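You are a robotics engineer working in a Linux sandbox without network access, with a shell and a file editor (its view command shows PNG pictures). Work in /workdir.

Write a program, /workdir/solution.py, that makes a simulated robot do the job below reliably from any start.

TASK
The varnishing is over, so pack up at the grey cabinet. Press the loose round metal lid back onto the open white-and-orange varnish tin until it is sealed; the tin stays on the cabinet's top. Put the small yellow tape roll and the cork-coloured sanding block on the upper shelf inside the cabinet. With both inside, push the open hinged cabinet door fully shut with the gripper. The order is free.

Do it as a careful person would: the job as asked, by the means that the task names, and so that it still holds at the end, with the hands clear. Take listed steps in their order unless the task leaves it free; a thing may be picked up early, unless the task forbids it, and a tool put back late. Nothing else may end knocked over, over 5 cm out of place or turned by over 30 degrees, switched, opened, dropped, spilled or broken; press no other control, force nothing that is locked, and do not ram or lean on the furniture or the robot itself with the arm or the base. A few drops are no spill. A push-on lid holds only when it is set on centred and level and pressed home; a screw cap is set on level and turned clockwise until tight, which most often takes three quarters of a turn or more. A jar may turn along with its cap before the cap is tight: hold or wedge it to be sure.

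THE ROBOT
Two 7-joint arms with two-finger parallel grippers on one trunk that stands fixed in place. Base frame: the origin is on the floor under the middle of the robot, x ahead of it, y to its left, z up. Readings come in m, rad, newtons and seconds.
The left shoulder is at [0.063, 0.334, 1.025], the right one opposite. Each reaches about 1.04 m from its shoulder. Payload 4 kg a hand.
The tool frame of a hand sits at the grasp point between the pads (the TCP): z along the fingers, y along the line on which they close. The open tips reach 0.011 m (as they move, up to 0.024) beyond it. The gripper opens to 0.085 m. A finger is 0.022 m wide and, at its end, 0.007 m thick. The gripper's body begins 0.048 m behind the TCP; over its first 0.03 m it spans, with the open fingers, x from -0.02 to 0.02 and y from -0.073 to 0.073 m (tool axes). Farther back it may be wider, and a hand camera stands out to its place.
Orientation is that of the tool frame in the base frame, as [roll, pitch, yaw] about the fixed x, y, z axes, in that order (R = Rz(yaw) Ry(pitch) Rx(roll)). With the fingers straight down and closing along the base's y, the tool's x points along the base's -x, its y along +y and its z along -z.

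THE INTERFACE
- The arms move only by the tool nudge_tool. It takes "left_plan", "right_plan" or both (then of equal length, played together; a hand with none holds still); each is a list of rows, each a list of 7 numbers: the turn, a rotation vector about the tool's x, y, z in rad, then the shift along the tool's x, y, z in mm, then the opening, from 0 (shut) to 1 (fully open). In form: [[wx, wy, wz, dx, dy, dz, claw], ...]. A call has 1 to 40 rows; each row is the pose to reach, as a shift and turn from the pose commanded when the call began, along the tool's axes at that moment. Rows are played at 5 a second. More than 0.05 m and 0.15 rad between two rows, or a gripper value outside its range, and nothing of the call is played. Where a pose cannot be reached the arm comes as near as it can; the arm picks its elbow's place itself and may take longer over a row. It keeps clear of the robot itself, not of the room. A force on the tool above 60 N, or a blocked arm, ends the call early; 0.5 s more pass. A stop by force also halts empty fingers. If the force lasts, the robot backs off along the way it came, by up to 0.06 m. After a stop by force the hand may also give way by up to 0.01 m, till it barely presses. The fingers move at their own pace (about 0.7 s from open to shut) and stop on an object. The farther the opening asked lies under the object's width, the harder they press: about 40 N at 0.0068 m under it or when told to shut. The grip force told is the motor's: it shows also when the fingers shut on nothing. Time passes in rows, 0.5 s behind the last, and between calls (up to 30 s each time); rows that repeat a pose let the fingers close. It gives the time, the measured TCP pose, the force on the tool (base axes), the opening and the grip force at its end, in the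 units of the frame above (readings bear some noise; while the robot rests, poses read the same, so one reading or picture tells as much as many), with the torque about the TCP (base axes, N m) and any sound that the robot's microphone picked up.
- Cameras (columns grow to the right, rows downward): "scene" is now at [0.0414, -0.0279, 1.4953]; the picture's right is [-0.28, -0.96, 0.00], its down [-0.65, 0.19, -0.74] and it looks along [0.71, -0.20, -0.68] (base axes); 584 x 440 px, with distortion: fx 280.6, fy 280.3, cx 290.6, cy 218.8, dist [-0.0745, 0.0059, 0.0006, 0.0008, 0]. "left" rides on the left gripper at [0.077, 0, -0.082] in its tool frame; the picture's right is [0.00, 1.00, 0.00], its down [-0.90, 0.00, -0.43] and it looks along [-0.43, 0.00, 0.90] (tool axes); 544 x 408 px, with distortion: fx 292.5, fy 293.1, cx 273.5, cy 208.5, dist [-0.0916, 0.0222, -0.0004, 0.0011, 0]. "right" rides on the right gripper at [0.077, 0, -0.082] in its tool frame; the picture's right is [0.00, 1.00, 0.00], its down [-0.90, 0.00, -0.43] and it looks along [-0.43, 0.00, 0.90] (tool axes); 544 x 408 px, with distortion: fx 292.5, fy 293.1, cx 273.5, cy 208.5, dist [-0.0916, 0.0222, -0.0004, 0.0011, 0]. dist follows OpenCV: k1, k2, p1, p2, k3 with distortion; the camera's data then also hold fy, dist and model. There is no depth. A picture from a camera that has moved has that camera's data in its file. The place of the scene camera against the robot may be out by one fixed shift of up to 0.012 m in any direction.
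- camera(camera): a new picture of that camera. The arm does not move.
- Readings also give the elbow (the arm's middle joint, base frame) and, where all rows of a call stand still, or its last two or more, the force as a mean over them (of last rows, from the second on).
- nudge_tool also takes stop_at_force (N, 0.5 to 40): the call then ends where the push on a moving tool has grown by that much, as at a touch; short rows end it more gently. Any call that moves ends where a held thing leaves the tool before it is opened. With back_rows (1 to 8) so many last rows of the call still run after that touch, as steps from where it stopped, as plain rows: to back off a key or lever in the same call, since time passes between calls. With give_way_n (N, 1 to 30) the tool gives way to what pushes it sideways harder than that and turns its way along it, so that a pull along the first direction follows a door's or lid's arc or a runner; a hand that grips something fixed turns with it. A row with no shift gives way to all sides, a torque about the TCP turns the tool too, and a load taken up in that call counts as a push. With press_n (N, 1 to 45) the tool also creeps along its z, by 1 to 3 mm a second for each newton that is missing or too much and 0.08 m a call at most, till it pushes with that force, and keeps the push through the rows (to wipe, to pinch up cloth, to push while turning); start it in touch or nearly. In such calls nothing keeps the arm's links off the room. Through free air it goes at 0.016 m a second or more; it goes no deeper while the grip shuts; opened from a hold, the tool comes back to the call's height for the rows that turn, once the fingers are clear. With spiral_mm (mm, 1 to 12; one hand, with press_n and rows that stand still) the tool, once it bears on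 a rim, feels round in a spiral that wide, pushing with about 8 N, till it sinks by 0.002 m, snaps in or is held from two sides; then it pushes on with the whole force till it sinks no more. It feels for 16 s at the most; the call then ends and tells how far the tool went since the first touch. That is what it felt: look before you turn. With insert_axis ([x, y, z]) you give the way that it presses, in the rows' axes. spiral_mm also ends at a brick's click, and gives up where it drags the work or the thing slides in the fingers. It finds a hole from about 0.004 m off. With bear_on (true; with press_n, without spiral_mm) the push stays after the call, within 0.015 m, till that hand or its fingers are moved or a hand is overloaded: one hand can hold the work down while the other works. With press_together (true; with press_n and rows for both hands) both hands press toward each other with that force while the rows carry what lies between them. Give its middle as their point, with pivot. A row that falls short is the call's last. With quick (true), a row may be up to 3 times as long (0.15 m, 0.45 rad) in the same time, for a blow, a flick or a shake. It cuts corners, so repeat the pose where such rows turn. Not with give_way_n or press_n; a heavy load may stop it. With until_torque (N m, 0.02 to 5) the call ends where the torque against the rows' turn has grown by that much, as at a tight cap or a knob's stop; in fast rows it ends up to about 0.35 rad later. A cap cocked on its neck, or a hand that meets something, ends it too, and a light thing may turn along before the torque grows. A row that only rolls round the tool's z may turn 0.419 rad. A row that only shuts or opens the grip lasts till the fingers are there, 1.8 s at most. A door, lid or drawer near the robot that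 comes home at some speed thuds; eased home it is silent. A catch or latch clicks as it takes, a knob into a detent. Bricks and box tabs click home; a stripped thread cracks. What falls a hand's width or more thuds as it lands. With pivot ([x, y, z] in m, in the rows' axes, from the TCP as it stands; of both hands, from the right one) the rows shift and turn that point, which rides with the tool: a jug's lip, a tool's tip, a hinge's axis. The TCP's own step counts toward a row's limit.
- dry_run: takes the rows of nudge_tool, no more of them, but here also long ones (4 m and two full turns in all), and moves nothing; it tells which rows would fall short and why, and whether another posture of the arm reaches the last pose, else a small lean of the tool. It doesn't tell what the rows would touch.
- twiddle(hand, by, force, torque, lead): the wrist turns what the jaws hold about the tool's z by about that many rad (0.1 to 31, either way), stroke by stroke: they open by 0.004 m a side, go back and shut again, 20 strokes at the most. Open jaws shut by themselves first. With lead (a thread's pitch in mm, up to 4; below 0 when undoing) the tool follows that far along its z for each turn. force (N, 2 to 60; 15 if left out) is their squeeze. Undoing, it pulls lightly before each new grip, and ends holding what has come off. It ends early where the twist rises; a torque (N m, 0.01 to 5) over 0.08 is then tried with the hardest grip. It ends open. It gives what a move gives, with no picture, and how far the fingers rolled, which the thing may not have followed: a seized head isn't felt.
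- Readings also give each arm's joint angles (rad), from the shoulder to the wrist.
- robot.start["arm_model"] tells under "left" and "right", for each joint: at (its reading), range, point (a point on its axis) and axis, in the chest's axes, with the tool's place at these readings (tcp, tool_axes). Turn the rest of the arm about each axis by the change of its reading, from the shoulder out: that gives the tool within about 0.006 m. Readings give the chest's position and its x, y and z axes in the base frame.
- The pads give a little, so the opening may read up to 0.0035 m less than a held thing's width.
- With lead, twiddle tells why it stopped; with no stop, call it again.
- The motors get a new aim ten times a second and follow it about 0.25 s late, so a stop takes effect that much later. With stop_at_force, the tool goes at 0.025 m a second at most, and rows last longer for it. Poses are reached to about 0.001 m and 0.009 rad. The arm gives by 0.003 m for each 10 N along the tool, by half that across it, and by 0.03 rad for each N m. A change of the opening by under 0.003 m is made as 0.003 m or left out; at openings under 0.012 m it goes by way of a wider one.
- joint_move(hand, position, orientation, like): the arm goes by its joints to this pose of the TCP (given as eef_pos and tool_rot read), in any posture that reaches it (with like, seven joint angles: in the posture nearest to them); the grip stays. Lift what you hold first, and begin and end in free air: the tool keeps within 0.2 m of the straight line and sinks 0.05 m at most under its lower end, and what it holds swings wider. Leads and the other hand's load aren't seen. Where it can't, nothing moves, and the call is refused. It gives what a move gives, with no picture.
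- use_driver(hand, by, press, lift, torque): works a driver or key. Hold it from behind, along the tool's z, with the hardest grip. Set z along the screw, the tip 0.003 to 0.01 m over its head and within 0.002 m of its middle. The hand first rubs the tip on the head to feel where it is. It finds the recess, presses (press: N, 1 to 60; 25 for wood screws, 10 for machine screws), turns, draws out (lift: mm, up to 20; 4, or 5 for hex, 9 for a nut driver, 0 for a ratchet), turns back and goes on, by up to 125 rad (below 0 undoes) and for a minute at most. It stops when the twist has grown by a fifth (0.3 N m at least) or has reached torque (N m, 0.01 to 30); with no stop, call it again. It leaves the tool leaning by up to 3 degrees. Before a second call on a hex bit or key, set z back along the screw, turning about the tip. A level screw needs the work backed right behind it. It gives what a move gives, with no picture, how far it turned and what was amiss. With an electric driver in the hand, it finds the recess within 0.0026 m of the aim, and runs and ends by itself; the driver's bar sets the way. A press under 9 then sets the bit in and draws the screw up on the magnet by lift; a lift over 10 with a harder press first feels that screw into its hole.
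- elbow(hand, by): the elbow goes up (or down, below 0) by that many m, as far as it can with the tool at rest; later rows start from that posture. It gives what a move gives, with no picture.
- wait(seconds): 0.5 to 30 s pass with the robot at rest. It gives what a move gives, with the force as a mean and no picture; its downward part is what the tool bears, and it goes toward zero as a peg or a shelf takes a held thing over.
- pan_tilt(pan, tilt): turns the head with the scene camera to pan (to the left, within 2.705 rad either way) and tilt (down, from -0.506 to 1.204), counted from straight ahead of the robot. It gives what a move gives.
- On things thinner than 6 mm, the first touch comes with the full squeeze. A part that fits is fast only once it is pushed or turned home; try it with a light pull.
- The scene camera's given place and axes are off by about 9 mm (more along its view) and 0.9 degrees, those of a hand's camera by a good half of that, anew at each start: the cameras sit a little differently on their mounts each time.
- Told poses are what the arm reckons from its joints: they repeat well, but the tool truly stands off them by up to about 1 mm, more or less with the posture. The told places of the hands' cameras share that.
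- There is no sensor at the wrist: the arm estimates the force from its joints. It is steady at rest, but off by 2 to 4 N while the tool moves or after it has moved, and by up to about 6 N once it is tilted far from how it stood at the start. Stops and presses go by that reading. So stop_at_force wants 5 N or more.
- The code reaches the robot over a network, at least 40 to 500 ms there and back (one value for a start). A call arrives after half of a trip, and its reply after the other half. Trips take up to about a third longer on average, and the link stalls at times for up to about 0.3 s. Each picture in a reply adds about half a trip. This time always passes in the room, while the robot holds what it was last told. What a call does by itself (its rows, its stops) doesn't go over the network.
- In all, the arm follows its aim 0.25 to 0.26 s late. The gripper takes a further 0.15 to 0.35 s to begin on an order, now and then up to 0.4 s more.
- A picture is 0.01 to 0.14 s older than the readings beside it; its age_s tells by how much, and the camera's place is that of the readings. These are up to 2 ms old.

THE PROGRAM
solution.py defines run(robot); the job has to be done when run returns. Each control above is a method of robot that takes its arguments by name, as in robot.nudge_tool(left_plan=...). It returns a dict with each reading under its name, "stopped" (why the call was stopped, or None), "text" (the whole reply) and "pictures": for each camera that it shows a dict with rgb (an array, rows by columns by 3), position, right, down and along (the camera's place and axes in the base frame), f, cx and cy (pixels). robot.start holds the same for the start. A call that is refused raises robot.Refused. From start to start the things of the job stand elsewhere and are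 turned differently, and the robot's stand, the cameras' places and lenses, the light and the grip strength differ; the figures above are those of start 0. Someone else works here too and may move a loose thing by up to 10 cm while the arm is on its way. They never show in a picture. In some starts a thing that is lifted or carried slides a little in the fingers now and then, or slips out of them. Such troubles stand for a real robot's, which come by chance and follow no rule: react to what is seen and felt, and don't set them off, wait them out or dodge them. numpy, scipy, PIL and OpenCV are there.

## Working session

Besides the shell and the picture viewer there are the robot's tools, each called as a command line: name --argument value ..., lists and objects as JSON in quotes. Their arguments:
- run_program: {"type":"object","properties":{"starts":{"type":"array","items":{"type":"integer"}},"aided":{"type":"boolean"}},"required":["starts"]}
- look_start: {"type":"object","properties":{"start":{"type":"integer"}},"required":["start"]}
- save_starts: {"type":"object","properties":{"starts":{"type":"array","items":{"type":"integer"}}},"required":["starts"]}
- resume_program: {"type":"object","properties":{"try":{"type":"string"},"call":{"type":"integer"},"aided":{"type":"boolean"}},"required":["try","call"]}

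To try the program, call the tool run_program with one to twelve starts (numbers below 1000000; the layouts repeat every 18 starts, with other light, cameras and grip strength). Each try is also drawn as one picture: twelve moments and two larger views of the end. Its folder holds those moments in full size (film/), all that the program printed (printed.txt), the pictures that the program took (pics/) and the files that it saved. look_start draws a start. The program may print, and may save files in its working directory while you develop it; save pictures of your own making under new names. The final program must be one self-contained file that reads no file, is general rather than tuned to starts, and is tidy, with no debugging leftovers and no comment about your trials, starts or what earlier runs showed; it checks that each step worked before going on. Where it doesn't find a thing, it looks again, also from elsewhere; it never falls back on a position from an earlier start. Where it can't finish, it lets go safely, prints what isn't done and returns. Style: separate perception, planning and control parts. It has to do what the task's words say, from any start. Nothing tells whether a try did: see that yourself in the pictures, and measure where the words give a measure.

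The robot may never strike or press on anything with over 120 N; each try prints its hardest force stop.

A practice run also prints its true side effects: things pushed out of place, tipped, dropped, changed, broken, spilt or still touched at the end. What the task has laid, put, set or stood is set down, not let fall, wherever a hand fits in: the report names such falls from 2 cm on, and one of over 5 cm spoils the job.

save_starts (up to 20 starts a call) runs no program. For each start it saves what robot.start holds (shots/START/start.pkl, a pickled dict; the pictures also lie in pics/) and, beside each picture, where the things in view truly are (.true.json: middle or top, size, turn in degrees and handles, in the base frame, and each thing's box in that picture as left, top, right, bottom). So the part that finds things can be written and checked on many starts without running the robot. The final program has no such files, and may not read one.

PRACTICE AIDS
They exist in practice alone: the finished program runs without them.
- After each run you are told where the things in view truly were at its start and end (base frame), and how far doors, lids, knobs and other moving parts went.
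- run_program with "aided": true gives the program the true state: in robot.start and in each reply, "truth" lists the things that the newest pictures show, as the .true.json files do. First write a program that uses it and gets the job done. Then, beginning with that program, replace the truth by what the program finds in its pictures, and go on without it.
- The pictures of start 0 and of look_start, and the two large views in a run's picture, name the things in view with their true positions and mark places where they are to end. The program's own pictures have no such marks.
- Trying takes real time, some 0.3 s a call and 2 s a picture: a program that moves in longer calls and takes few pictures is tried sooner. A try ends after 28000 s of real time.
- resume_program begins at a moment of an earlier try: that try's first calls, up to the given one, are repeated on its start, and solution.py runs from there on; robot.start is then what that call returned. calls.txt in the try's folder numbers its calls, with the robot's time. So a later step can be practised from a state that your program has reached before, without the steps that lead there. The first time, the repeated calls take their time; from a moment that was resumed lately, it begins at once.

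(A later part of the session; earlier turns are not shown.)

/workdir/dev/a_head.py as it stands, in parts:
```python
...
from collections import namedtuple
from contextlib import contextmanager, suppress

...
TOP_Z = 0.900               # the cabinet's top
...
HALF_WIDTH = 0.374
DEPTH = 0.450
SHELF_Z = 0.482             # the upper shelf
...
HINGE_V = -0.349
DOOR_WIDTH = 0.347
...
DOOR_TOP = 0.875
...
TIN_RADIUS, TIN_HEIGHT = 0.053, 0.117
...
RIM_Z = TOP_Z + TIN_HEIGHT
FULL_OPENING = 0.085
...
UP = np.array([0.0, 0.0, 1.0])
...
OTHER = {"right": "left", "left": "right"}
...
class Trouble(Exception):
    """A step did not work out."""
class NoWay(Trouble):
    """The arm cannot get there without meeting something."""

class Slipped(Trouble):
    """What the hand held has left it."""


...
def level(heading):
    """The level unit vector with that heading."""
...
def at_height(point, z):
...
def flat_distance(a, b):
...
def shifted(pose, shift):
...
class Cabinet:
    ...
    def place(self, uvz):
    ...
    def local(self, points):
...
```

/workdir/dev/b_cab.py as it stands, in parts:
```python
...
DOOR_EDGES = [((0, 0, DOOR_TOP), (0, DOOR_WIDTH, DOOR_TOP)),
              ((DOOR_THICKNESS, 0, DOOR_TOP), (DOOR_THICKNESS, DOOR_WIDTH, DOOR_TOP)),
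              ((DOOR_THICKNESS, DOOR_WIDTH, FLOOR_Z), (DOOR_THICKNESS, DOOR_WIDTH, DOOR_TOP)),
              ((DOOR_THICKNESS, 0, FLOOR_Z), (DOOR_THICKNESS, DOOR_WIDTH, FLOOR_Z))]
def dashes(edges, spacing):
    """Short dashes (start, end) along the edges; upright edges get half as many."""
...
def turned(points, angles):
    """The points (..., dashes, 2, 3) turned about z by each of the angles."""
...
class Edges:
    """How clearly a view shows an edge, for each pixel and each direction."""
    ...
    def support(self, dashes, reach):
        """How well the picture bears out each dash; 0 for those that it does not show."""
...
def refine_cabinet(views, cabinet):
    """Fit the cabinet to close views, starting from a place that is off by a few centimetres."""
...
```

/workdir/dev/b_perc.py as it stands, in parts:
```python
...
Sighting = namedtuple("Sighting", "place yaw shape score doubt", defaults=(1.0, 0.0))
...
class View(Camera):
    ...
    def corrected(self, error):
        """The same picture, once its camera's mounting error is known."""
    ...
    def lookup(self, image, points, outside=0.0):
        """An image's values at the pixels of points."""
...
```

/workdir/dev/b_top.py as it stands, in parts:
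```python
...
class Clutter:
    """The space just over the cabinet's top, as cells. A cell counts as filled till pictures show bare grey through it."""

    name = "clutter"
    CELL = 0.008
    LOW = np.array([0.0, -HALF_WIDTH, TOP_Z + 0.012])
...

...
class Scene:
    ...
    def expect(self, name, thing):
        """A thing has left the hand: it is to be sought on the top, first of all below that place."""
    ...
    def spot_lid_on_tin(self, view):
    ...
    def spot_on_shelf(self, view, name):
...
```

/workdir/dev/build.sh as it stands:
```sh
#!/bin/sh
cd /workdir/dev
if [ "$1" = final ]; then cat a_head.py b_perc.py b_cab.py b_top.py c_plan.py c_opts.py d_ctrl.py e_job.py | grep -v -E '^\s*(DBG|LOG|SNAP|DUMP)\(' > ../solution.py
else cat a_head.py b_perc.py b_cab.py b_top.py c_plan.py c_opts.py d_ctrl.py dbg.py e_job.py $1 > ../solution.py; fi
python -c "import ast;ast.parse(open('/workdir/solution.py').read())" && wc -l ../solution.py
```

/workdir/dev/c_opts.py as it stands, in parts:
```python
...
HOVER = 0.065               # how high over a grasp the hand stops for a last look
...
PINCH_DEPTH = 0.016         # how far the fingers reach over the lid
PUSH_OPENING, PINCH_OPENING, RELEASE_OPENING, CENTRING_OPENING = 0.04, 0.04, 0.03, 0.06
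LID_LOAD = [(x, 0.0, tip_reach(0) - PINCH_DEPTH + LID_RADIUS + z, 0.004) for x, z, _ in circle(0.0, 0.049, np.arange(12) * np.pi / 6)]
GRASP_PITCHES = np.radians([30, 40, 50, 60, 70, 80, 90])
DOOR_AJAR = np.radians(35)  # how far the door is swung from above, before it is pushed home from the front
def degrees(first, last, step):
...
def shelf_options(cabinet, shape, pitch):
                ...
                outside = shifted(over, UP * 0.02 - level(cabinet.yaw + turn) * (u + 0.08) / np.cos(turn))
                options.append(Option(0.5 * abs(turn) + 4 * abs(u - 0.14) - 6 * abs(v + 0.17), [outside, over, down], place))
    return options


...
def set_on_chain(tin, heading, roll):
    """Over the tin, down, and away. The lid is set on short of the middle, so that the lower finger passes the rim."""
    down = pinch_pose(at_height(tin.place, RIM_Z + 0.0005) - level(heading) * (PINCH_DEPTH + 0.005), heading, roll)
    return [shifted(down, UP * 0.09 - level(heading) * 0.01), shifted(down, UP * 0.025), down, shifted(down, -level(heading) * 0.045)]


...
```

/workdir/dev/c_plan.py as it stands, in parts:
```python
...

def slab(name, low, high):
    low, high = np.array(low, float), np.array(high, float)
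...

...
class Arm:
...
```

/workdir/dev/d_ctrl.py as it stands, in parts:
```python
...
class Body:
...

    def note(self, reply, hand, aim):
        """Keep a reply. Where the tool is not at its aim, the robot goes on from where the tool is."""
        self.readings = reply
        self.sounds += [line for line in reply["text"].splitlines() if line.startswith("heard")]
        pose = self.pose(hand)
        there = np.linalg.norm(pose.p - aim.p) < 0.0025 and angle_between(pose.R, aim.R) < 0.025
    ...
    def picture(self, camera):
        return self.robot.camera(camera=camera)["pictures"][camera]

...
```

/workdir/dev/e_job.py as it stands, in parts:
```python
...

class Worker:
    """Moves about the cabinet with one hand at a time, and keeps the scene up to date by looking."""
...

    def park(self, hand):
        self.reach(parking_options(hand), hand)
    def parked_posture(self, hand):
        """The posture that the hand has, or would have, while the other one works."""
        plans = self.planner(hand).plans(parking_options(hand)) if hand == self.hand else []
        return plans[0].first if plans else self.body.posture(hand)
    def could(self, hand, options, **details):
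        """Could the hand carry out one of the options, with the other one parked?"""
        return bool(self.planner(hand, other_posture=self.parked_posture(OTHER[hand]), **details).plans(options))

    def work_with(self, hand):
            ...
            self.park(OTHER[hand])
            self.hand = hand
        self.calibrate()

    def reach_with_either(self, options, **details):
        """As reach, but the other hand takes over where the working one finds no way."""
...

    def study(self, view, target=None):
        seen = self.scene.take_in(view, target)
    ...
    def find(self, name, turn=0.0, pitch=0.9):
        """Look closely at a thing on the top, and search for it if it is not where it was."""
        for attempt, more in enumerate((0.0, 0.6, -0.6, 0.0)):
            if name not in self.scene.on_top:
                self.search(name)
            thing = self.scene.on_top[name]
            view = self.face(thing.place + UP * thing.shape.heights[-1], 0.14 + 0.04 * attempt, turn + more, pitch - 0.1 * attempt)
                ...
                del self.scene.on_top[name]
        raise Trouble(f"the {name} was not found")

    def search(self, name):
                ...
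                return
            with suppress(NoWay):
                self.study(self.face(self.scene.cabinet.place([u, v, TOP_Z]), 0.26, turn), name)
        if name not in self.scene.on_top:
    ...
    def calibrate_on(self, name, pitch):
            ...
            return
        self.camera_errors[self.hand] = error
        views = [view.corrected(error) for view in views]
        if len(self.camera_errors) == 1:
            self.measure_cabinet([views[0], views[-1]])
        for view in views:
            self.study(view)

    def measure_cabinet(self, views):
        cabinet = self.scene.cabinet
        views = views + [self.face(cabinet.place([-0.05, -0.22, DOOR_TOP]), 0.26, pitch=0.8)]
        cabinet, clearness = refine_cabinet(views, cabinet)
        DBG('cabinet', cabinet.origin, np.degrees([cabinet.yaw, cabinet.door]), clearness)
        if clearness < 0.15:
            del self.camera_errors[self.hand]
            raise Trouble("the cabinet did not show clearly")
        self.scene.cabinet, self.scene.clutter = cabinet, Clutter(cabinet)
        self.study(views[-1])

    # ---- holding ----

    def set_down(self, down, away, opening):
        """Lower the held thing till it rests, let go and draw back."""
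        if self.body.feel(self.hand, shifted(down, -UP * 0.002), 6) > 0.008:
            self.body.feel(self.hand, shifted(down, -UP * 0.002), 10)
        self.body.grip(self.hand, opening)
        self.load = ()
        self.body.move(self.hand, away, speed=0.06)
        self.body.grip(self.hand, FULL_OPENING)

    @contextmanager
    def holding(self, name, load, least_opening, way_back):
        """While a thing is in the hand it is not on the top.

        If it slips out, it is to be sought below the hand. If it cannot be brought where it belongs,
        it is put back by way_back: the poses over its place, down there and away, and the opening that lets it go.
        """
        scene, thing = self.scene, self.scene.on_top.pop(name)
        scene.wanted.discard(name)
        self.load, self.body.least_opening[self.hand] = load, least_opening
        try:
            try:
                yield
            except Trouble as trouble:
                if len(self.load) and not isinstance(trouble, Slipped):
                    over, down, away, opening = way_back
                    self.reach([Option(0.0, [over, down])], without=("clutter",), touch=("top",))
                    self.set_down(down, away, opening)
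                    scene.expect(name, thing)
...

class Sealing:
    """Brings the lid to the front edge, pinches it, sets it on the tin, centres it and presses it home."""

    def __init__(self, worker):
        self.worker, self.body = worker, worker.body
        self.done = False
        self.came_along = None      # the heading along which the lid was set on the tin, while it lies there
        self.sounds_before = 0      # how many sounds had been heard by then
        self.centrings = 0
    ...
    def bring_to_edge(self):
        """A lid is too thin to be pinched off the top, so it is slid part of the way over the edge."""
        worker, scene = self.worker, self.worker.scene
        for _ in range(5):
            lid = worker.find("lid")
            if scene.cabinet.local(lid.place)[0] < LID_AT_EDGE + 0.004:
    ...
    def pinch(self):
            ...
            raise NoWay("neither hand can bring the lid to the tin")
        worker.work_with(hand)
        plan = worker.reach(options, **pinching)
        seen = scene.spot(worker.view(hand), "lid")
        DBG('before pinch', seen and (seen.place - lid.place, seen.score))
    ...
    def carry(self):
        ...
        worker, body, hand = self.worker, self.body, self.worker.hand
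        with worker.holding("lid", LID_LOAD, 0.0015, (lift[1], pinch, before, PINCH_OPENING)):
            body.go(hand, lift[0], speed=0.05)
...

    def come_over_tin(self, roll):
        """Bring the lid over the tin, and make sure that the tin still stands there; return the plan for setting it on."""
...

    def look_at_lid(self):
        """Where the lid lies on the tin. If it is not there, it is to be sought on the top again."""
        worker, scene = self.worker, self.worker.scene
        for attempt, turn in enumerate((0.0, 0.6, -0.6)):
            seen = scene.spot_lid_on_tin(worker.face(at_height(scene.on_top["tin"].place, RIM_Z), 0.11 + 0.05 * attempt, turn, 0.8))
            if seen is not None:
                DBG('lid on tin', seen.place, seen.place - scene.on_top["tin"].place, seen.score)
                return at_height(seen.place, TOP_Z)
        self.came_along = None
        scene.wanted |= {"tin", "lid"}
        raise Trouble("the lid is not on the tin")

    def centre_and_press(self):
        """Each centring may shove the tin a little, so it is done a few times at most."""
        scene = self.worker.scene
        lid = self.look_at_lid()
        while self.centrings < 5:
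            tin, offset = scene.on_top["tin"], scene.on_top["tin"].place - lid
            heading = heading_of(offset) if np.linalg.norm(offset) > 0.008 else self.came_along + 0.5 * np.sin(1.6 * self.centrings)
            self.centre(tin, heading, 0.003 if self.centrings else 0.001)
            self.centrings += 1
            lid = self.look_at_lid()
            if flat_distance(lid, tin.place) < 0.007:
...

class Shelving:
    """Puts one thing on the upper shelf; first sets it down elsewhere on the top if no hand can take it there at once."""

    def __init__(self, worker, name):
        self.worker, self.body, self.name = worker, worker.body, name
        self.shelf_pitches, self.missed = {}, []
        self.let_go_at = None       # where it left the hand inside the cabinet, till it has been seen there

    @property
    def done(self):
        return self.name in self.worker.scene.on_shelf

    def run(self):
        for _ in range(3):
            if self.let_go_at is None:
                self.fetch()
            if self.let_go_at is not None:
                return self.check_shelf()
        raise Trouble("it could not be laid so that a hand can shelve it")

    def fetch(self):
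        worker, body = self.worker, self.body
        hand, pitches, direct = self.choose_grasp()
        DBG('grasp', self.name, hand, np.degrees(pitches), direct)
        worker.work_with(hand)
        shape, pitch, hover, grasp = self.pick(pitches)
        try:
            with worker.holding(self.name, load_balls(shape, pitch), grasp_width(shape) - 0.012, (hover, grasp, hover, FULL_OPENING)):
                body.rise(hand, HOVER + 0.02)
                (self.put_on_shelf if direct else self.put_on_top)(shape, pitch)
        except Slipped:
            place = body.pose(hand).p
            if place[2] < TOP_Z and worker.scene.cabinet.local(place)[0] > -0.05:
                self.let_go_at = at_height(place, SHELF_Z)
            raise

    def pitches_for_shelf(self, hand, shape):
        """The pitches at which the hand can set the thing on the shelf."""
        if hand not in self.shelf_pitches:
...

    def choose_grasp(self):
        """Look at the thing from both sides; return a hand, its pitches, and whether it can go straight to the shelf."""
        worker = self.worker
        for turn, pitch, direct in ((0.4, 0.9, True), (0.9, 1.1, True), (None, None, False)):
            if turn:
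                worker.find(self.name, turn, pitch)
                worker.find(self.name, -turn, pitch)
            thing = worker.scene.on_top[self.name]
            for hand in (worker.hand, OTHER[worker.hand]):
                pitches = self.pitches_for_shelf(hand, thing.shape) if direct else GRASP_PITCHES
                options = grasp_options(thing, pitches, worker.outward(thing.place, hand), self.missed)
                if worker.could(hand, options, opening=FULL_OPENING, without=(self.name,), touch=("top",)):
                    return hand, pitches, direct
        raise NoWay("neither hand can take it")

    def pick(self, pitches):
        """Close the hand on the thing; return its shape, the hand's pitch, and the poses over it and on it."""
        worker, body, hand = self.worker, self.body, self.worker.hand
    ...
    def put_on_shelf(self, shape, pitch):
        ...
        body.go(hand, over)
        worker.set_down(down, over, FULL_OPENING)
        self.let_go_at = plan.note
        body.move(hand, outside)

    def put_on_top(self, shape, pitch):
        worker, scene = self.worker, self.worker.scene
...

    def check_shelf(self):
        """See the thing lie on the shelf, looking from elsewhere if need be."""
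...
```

View /tmp/b.png

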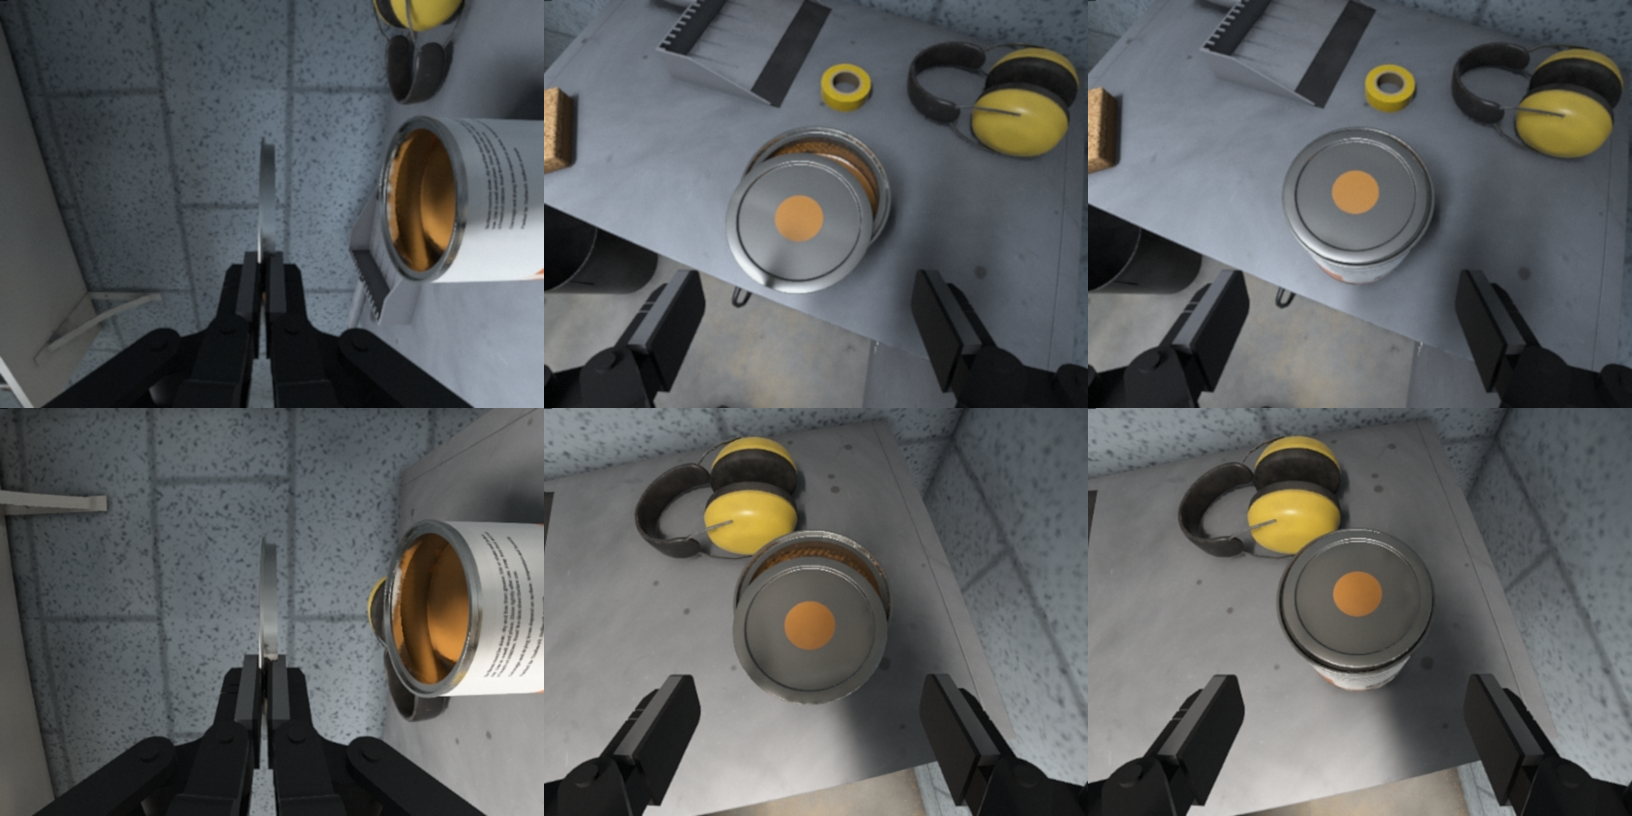

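```bash
cd /workdir/dev && cp e_job.py e_job_013.py && python - <<'EOF'
def sub(f,a,b,n=1):
    s=open(f).read(); assert s.count(a)>=1,(f,a); assert n==0 or s.count(a)==n,(f,a,s.count(a)); open(f,'w').write(s.replace(a,b))
def cut(f,a,b,new):
    s=open(f).read(); i=s.index(a); j=len(s) if b is None else s.index(b,i); open(f,'w').write(s[:i]+new+s[j:])

# ---- door angle ----
s=open('b_cab.py').read().rstrip('\n')
s+='''


def door_angle(view, cabinet):
    """The angle at which a view from above shows the door's top edge stand out; None if it shows none."""
    angles = np.radians(np.arange(4, 110, 0.5))
    top_edges = cabinet.place(turned(dashes(DOOR_EDGES[:2], 0.01), angles) + [0, HINGE_V, 0])
    shown = view.lookup(view.free.astype(np.float32), top_edges[..., 0, :]).sum(axis=1)
    clearness = Edges(view).support(top_edges, 1).sum(axis=1) / np.maximum(shown, top_edges.shape[1] / 2)
    return angles[np.argmax(clearness)] if clearness.max() > 0.25 else None
'''
open('b_cab.py','w').write(s)

# ---- leeway ----
sub('c_plan.py','''def slab(name''','''class Shrunk(namedtuple("Shrunk", "name solid leeway")):
    """A solid whose extent is in doubt, taken as smaller by the leeway."""

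    def distance(self, points):
        return self.solid.distance(points) + self.leeway


def slab(name''')
sub('b_top.py','''    name = "clutter"
''','')

f='e_job.py'
cut(f,'class Worker:','    def park(self','''Held = namedtuple("Held", "name thing balls way_back")

LEEWAYS = (0.0, 0.015, 0.06)    # by how much the clutter may be taken as smaller, where the fingers feel their way


class Worker:
    """Moves about the cabinet with one hand at a time, and keeps the scene up to date by looking."""

    def __init__(self, robot):
        self.body, self.scene = Body(robot), None
        self.hand = None            # the hand at work; the other one is parked
        self.held = None            # what it has taken off the top and not yet set down
        self.camera_errors = {}

    # ---- getting about ----

    def solids(self, without=(), leeway=0.0):
        scene, cabinet = self.scene, self.scene.cabinet
        solids = furniture(cabinet) + door_solids(cabinet, cabinet.door) + [Shrunk("clutter", scene.clutter, leeway)]
        solids += [thing_solid(name, thing) for name, thing in {**scene.on_top, **scene.on_shelf}.items()]
        if "tin" not in scene.on_top:
            solids.append(Solid("tin", cabinet.place([DEPTH / 2, 0, TOP_Z]), np.array([DEPTH / 2, HALF_WIDTH, TIN_HEIGHT]), cabinet.yaw))
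        return [solid for solid in solids if solid.name not in without]

    def planner(self, hand, opening=None, without=(), more=(), leeway=0.0, other_posture=None, **details):
        body = self.body
        details.setdefault("load", self.held.balls if self.held and hand == self.hand else ())
        return Planner(body.arms[hand], body.posture(hand), body.balls(OTHER[hand], other_posture),
                       self.solids(without, leeway) + list(more), body.opening(hand) if opening is None else opening, **details)

    def plans(self, hand, options, leeways=LEEWAYS, **details):
        """The plans for the options, with the least leeway that allows any."""
        for leeway in leeways if "touch" in details else leeways[:1]:
            plans = self.planner(hand, leeway=leeway, **details).plans(options)
            if plans:
                return plans
        return []

    def reach(self, options, hand=None, **details):
        """Bring the hand to the first pose of the best option that it can carry out; return that plan."""
        hand = hand or self.hand
        plans, failure = self.plans(hand, options, **details), NoWay("no way to reach it")
        for plan in plans[:2] + plans[2::4][:4]:
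            route = self.planner(hand).route(plan.first)
            DBG('plan', len(options), len(plans), round(plan.cost, 2), plan.note, plan.first, 'route', route and len(route))
            if route is not None:
                try:
                    self.body.travel(hand, route)
                    return plan
                except NoWay as refusal:
                    failure = refusal
        raise failure

''')
sub(f,'''        plans = self.planner(hand).plans(parking_options(hand)) if hand == self.hand else []''','''        plans = self.plans(hand, parking_options(hand)) if hand == self.hand else []''')
sub(f,'''        return bool(self.planner(hand, other_posture=self.parked_posture(OTHER[hand]), **details).plans(options))''','''        return bool(self.plans(hand, options, other_posture=self.parked_posture(OTHER[hand]), **details))''')
sub(f,'''            self.hand = hand
        self.calibrate()
''','''            self.hand = hand
''')
sub(f,'''        for attempt, more in enumerate((0.0, 0.6, -0.6, 0.0)):
''','''        self.calibrate()
        for attempt, more in enumerate((0.0, 0.6, -0.6, 0.0)):
''')
sub(f,'''        if name not in self.scene.on_top:
            self.find(name)
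        top = UP''','''        if name not in self.scene.on_top:
            self.search(name)
        top = UP''')
sub(f,'''                with suppress(NoWay):
                    self.calibrate_on(name, pitch)''','''                with suppress(NoWay, NotFound):
                    self.calibrate_on(name, pitch)''')
sub(f,'raise Trouble(f"the {name} was not found','raise NotFound(f"the {name} was not found',2)
sub('a_head.py','''class Slipped(''','''class NotFound(Trouble):
    """A thing does not show in the pictures."""


class Slipped(''')
sub('a_head.py','from contextlib import contextmanager, suppress','from contextlib import suppress')
sub(f,'''        cabinet = self.scene.cabinet
        views = views + [self.face(cabinet.place([-0.05, -0.22, DOOR_TOP]), 0.26, pitch=0.8)]
        cabinet, clearness = refine_cabinet(views, cabinet)
''','''        views = views + [self.face_door()]
        cabinet, clearness = refine_cabinet(views, self.scene.cabinet)
''')
sub(f,'''    def study(self''','''    def face_door(self):
        return self.face(self.scene.cabinet.place([-0.05, -0.22, DOOR_TOP]), 0.26, pitch=0.8)

    def study(self''')
sub(f,'''        self.camera_errors[self.hand] = error
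        views = [view.corrected(error) for view in views]
        if len(self.camera_errors) == 1:
            self.measure_cabinet([views[0], views[-1]])
        for view in views:''','''        views = [view.corrected(error) for view in views]
        if not self.camera_errors:
            views.append(self.face_door().corrected(error))
            self.measure_cabinet([views[0], *views[-2:]])
        self.camera_errors[self.hand] = error
        for view in views:''')
cut(f,'    def measure_cabinet','class Sealing:','''    def measure_cabinet(self, views):
        cabinet, clearness = refine_cabinet(views, self.scene.cabinet)
        DBG('cabinet', cabinet.origin, np.degrees([cabinet.yaw, cabinet.door]), clearness)
        if clearness < 0.15:
            raise NotFound("the cabinet did not show clearly")
        self.scene.cabinet, self.scene.clutter = cabinet, Clutter(cabinet)

    # ---- holding ----

    def take(self, name, balls, least_opening, way_back):
        """Note that the hand holds a thing, which those balls fill.

        way_back tells how to put it back: the poses over its place, down there and away, and the opening that lets it go.
        """
        self.held = Held(name, self.scene.on_top.pop(name), balls, way_back)
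        self.scene.wanted.discard(name)
        self.body.least_opening[self.hand] = least_opening

    def set_down(self, down, away, opening):
        """Lower the held thing till it rests, let go and draw back."""
        if self.body.feel(self.hand, shifted(down, -UP * 0.002), 6) > 0.008:
            self.body.feel(self.hand, shifted(down, -UP * 0.002), 10)
        self.body.grip(self.hand, opening)
        self.held = None
        self.body.move(self.hand, away, speed=0.06)
        self.body.grip(self.hand, FULL_OPENING)

    def empty_hand(self):
        """After a trouble, put back what is still held. What has slipped out is to be sought below the hand."""
        if self.held is None:
            return
        name, thing, _, (over, down, away, opening) = self.held
        if self.hand in self.body.least_opening:
            self.reach([Option(0.0, [over, down])], touch=("top",))
            self.set_down(down, away, opening)
        else:
            thing, self.held = thing._replace(place=self.body.pose(self.hand).p), None
            self.body.grip(self.hand, FULL_OPENING)
        self.scene.expect(name, thing)


''')
sub(f,'''        self.done = False
        self.came_along = None      # the heading''','''        self.done = False
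        self.carrier = None         # the hand that set the lid on the tin
        self.came_along = None      # the heading''')
sub(f,'''    def __init__(self, worker):
        self.worker, self.body = worker, worker.body
        self.done = False
        self.carrier''','''    aim = "the lid pressed onto the tin"

    def __init__(self, worker):
        self.worker, self.body = worker, worker.body
        self.done = False
        self.carrier''')
sub(f,'''        worker.work_with(hand)
        plan = worker.reach(options, **pinching)''','''        worker.work_with(hand)
        worker.calibrate()
        plan = worker.reach(options, **pinching)''')
cut(f,'        with worker.holding("lid"','    def come_over_tin','''        worker.take("lid", LID_LOAD, 0.0015, (lift[1], pinch, before, PINCH_OPENING))
        body.go(hand, lift[0], speed=0.05)
        body.go(hand, lift[1])
        plan = self.come_over_tin(roll)
        _, over, down, away = plan.poses
        body.go(hand, over)
        worker.set_down(down, away, RELEASE_OPENING)
        worker.scene.wanted.discard("tin")
        self.carrier, self.came_along, self.sounds_before, self.centrings = hand, plan.note, len(body.sounds), 0

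''')
sub(f,'''        worker, scene = self.worker, self.worker.scene
        for attempt, turn in enumerate((0.0, 0.6, -0.6)):''','''        worker, scene = self.worker, self.worker.scene
        worker.work_with(self.carrier)
        for attempt, turn in enumerate((0.0, 0.6, -0.6)):''')
sub(f,'''        lid = self.look_at_lid()
        while self.centrings < 5:
''','''        lid = self.look_at_lid()
        while self.centrings < 5:
            if flat_distance(lid, scene.on_top["tin"].place) > 0.035:
                # The tin has been moved, with the lid on it.
                short = 0.0 if self.centrings else LID_SET_SHORT
                scene.on_top["tin"] = scene.on_top["tin"]._replace(place=lid + short * level(self.came_along))
''')
sub('c_opts.py','''PUSH_OPENING, PINCH''','''LID_SET_SHORT = 0.021       # how far short of the tin's middle the lid is set on, so that the lower finger passes the rim
PUSH_OPENING, PINCH''')
sub('c_opts.py','''    """Over the tin, down, and away. The lid is set on short of the middle, so that the lower finger passes the rim."""
    down = pinch_pose(at_height(tin.place, RIM_Z + 0.0005) - level(heading) * (PINCH_DEPTH + 0.005), heading, roll)''','''    """High over the tin, just over it, down, and away."""
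    down = pinch_pose(at_height(tin.place, RIM_Z + 0.0005) - level(heading) * LID_SET_SHORT, heading, roll)''')

cut(f,'class Shelving:','    def pitches_for_shelf','''class Shelving:
    """Puts one thing on the upper shelf; first sets it down elsewhere on the top if no hand can take it there at once."""

    def __init__(self, worker, name):
        self.worker, self.body, self.name = worker, worker.body, name
        self.aim = f"the {name} on the upper shelf"
        self.shelf_pitches, self.missed = {}, []

    @property
    def done(self):
        return self.name in self.worker.scene.on_shelf

    def run(self):
        for _ in range(3):
            try:
                self.worker.find(self.name, 0.5)
            except NotFound:
                if not self.seen_on_shelf(self.worker.scene.cabinet.place([0.12, HINGE_V / 2, SHELF_Z])):
                    raise
            else:
                self.fetch()
            if self.done:
                return
        raise Trouble("it could not be laid so that a hand can shelve it")

    def fetch(self):
        worker, body = self.worker, self.body
        hand, pitches, direct = self.choose_grasp()
        DBG('grasp', self.name, hand, np.degrees(pitches), direct)
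        worker.work_with(hand)
        worker.calibrate()
        shape, pitch, hover, grasp = self.pick(pitches)
        self.missed = []
        worker.take(self.name, load_balls(shape, pitch), grasp_width(shape) - 0.012, (hover, grasp, hover, FULL_OPENING))
        body.rise(hand, HOVER + 0.02)
        (self.put_on_shelf if direct else self.put_on_top)(shape, pitch)

''')
cut(f,'    def choose_grasp','    def pick(','''    def choose_grasp(self):
        """Look at the thing from a second side; return a hand, its pitches, and whether it can go straight to the shelf."""
        worker = self.worker
        thing = worker.find(self.name, -0.5)
        ways = [(leeway, direct) for leeway in LEEWAYS for direct in (True, False)]
        if len(self.missed) < 2:
            ways[1:3] = ways[2], ways[1]
        for leeway, direct in ways:
            for hand in (worker.hand, OTHER[worker.hand]):
                pitches = self.pitches_for_shelf(hand, thing.shape) if direct else GRASP_PITCHES
                options = grasp_options(thing, pitches, worker.outward(thing.place, hand), self.missed)
                if worker.could(hand, options, leeways=(leeway,), opening=FULL_OPENING, without=(self.name,), touch=("top",)):
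                    DBG('leeway', leeway)
                    return hand, pitches, direct
        raise NoWay("neither hand can take it")

''')
sub(f,'''        worker.set_down(down, over, FULL_OPENING)
        self.let_go_at = plan.note
        body.move(hand, outside)
''','''        worker.set_down(down, over, FULL_OPENING)
        worker.scene.on_shelf[self.name] = Sighting(*plan.note, shape, doubt=0.02)
        body.move(hand, outside)
        self.seen_on_shelf(plan.note[0])
''')
sub('c_opts.py','[outside, over, down], place))','[outside, over, down],\n                                      (place, cabinet.yaw + turn)))')
cut(f,'    def check_shelf',None,'''    def seen_on_shelf(self, place):
        """Does the thing show on the shelf, from where the hand is or from elsewhere?"""
        worker, scene = self.worker, self.worker.scene
        for turn in (None, 0.0, 0.5, -0.5):
            with suppress(NoWay):
                seen = scene.spot_on_shelf(worker.view(worker.hand) if turn is None else worker.face(place, 0.25, turn, 0.6), self.name)
                DBG('shelf', self.name, seen and (scene.cabinet.local(seen.place), seen.place - place, seen.score))
                if seen is not None:
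                    scene.on_shelf[self.name] = seen
                    return True
        return False


class Shutting:
    """Swings the door round from above, then pushes it home from the front."""

    aim = "the door shut"

    def __init__(self, worker):
        self.worker, self.body = worker, worker.body
        self.done = False

    def run(self):
        if self.look_at_door() > DOOR_AJAR + 0.15:
            self.swing_round()
            if self.look_at_door() > DOOR_AJAR + 0.15:
                raise Trouble("the door did not swing round")
        self.push_home()
        if self.look_at_door() > 0:
            raise Trouble("the door did not stay shut")
        self.done = True

    def look_at_door(self):
        """The door's angle: as a picture shows it stand out, else as the hand has left it."""
        cabinet = self.worker.scene.cabinet
        seen = door_angle(self.worker.face_door(), cabinet)
        DBG('door', seen and np.degrees(seen))
        cabinet.door = cabinet.door if seen is None else seen
        return cabinet.door

    def swing_round(self):
        worker, body, cabinet = self.worker, self.body, self.worker.scene.cabinet
        swept = [solid for angle in np.linspace(DOOR_AJAR, cabinet.door, 14) for solid in door_solids(cabinet, angle)]
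        hover, start, *arc, _ = worker.reach_with_either(door_swing_options(cabinet), opening=0.0, more=swept, touch=("door",)).poses
        hand = worker.hand
        body.grip(hand, 0.0)
        if body.feel(hand, start, 8, speed=0.025) < 0.005 and not body.move(hand, *arc, speed=0.05):
            cabinet.door = DOOR_AJAR
        body.rise(hand, hover.p[2] - body.aim[hand].p[2])
        body.grip(hand, FULL_OPENING)

    def push_home(self):
        """Push till the catch has clicked and the fingers feel the door flush with the cabinet's front."""
        worker, body, cabinet = self.worker, self.body, self.worker.scene.cabinet
        _, *arc, shut = worker.reach_with_either(door_home_options(cabinet), opening=0.0, without=("door", "handle"),
                                                 more=door_solids(cabinet, 0.0), touch=("door",)).poses
        hand, sounds_before = worker.hand, len(body.sounds)

        def gap():
            return (shut.p - body.pose(hand).p) @ cabinet.inward

        body.grip(hand, 0.0)
        body.move(hand, *arc, speed=0.05)
        body.feel(hand, shifted(shut, cabinet.inward * 0.008), 7)
        for force in (18, 30, 44):
            if gap() < (0.004 if body.heard("click", sounds_before) else 0.0):
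                break
            body.press(hand, cabinet.inward, force)
        left_open = gap()
        DBG('door gap', left_open, body.heard("click", sounds_before))
        body.move(hand, shifted(shut, -cabinet.inward * (left_open + 0.08)))
        body.grip(hand, FULL_OPENING)
        cabinet.door = left_open / DOOR_WIDTH if left_open > 0.004 else 0.0


def pursue(worker, task, hand, troubles):
    """Try a task a few times, beginning with that hand."""
    for attempt in range(4):
        try:
            DBG('=====', task.aim, hand, attempt)
            worker.empty_hand()
            worker.work_with(worker.hand if attempt and worker.hand else hand)
            return task.run()
        except troubles as trouble:
            DBG('TROUBLE', traceback.format_exc())
            DUMP(worker)
            print(f"To get {task.aim}: {trouble}.")
            if isinstance(trouble, (NoWay, NotFound)):
                return None


def run(robot):
    worker, troubles = Worker(robot), (Trouble, robot.Refused)
    shelving, shutting = [Shelving(worker, "tape"), Shelving(worker, "block")], Shutting(worker)
    tasks = [*shelving, shutting, Sealing(worker)]
    try:
        worker.locate_cabinet()
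    except troubles as trouble:
        print(f"Nothing is done: {trouble}.")
        return
    for hand in ("right", "left", "right"):
        for task in tasks:
            if not task.done and (task is not shutting or all(each.done for each in shelving)):
                pursue(worker, task, hand, troubles)
    with suppress(*troubles):
        worker.empty_hand()
        worker.park(worker.hand or "right")
    DUMP(worker, 'end')
    DBG('END', [task.done for task in tasks], worker.body.readings['clock'])
    for task in tasks:
        print(f"{'Done' if task.done else 'Not done'}: {task.aim}.")
''')
EOF
./build.sh; sed -n '/^class Sealing/,/^class Shelving/p' e_job.py | head -40
```

```text
1936 ../solution.py
class Sealing:
    """Brings the lid to the front edge, pinches it, sets it on the tin, centres it and presses it home."""

    aim = "the lid pressed onto the tin"

    def __init__(self, worker):
        self.worker, self.body = worker, worker.body
        self.done = False
        self.carrier = None         # the hand that set the lid on the tin
        self.came_along = None      # the heading along which the lid was set on the tin, while it lies there
        self.sounds_before = 0      # how many sounds had been heard by then
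        self.centrings = 0

    def run(self):
        worker = self.worker
        if self.came_along is None:
            worker.find("tin")
            self.bring_to_edge()
            self.carry()
        self.centre_and_press()
        self.done = True

    def bring_to_edge(self):
        """A lid is too thin to be pinched off the top, so it is slid part of the way over the edge."""
        worker, scene = self.worker, self.worker.scene
        for _ in range(5):
            lid = worker.find("lid")
            if scene.cabinet.local(lid.place)[0] < LID_AT_EDGE + 0.004:
                return
            obstacles = [thing_solid(name, thing) for name, thing in scene.on_top.items() if name != "lid"]
            options = lid_push_options(scene.cabinet, lid, obstacles)
            plan = worker.reach_with_either(options, opening=PUSH_OPENING, without=("lid",), touch=("top",))
            view = worker.view(worker.hand)
            seen = scene.spot(view, "lid")
            DBG('before push', seen and (seen.place - lid.place, seen.score), centre_of_rings(view, lid.place + UP * LID_HEIGHT))
            if flat_distance(seen.place, lid.place) < 0.005 if seen else scene.shows_lid_at(view, lid.place):
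                self.push(*plan.poses)
                scene.on_top["lid"] = lid._replace(place=plan.note)
        raise Trouble("the lid did not come to the edge")
```

```bash
cd /workdir/dev && cat > ed.py <<'EOF'
def sub(f,a,b,n=1):
    s=open(f).read(); assert s.count(a)>=1,(f,a); assert n==0 or s.count(a)==n,(f,a,s.count(a)); open(f,'w').write(s.replace(a,b))
def cut(f,a,b,new):
    s=open(f).read(); i=s.index(a); j=len(s) if b is None else s.index(b,i); open(f,'w').write(s[:i]+new+s[j:])
EOF
python - <<'EOF'
from ed import *
f='e_job.py'
sub(f,'''        body.go(hand, over)
        worker.set_down(down, over, FULL_OPENING)
        worker.scene.on_shelf[self.name] = Sighting(*plan.note, shape, doubt=0.02)
        body.move(hand, outside)
''','''        try:
            body.go(hand, over)
            worker.set_down(down, over, FULL_OPENING)
            worker.scene.on_shelf[self.name] = Sighting(*plan.note, shape, doubt=0.02)
        finally:
            body.move(hand, outside)
''')
sub(f,'''        self.carrier = None         # the hand that set the lid on the tin
        self.came_along = None      # the heading along which the lid was set on the tin, while it lies there
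''','''        self.carrier = None         # the hand that took the lid to the tin, as long as it may lie there
        self.came_along = 0.0       # the heading along which it came
''')
sub(f,'''        if self.came_along is None:
            worker.find("tin")
''','''        if self.carrier is None:
            worker.find("tin")
''')
sub(f,'''(lift[1], pinch, before, PINCH_OPENING))
''','''(lift[1], pinch, before, PINCH_OPENING))
        self.carrier, self.sounds_before, self.centrings = hand, len(body.sounds), 0
''')
sub(f,'''        _, over, down, away = plan.poses
        body.go(hand, over)
        worker.set_down(down, away, RELEASE_OPENING)
        worker.scene.wanted.discard("tin")
        self.carrier, self.came_along, self.sounds_before, self.centrings = hand, plan.note, len(body.sounds), 0
''','''        (_, over, down, away), self.came_along = plan.poses, plan.note
        body.go(hand, over)
        worker.set_down(down, away, RELEASE_OPENING)
''')
cut(f,'    def look_at_lid','    def centre_and_press','''    def look_at_lid(self):
        """Where the lid lies on the tin. If it is not there, both are to be sought on the top again."""
        worker, scene = self.worker, self.worker.scene
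        worker.work_with(self.carrier)
        for attempt, turn in enumerate((0.0, 0.6, -0.6) if "tin" in scene.on_top else ()):
            seen = scene.spot_lid_on_tin(worker.face(at_height(scene.on_top["tin"].place, RIM_Z), 0.11 + 0.05 * attempt, turn, 0.8))
            if seen is not None:
                DBG('lid on tin', seen.place, seen.place - scene.on_top["tin"].place, seen.score)
                scene.wanted -= {"tin", "lid"}
                scene.on_top.pop("lid", None)
                return at_height(seen.place, TOP_Z)
        self.carrier = None
        scene.wanted |= {"tin", "lid"}
        raise Trouble("the lid is not on the tin")

''')
f='d_ctrl.py'
sub(f,'''    def note(self, reply, hand, aim):
        """Keep a reply. Where the tool is not at its aim, the robot goes on from where the tool is."""
        self.readings = reply
        self.sounds += [line for line in reply["text"].splitlines() if line.startswith("heard")]
''','''    def listen(self, reply):
        self.sounds += [line for line in reply["text"].splitlines() if line.startswith("heard")]
        return reply

    def note(self, reply, hand, aim):
        """Keep a move's reply. Where the tool is not at its aim, the robot goes on from where the tool is."""
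        self.readings = self.listen(reply)
''')
sub(f,'return self.robot.camera(camera=camera)["pictures"][camera]','return self.listen(self.robot.camera(camera=camera))["pictures"][camera]')
EOF
./build.sh
```

```text
1942 ../solution.py
```

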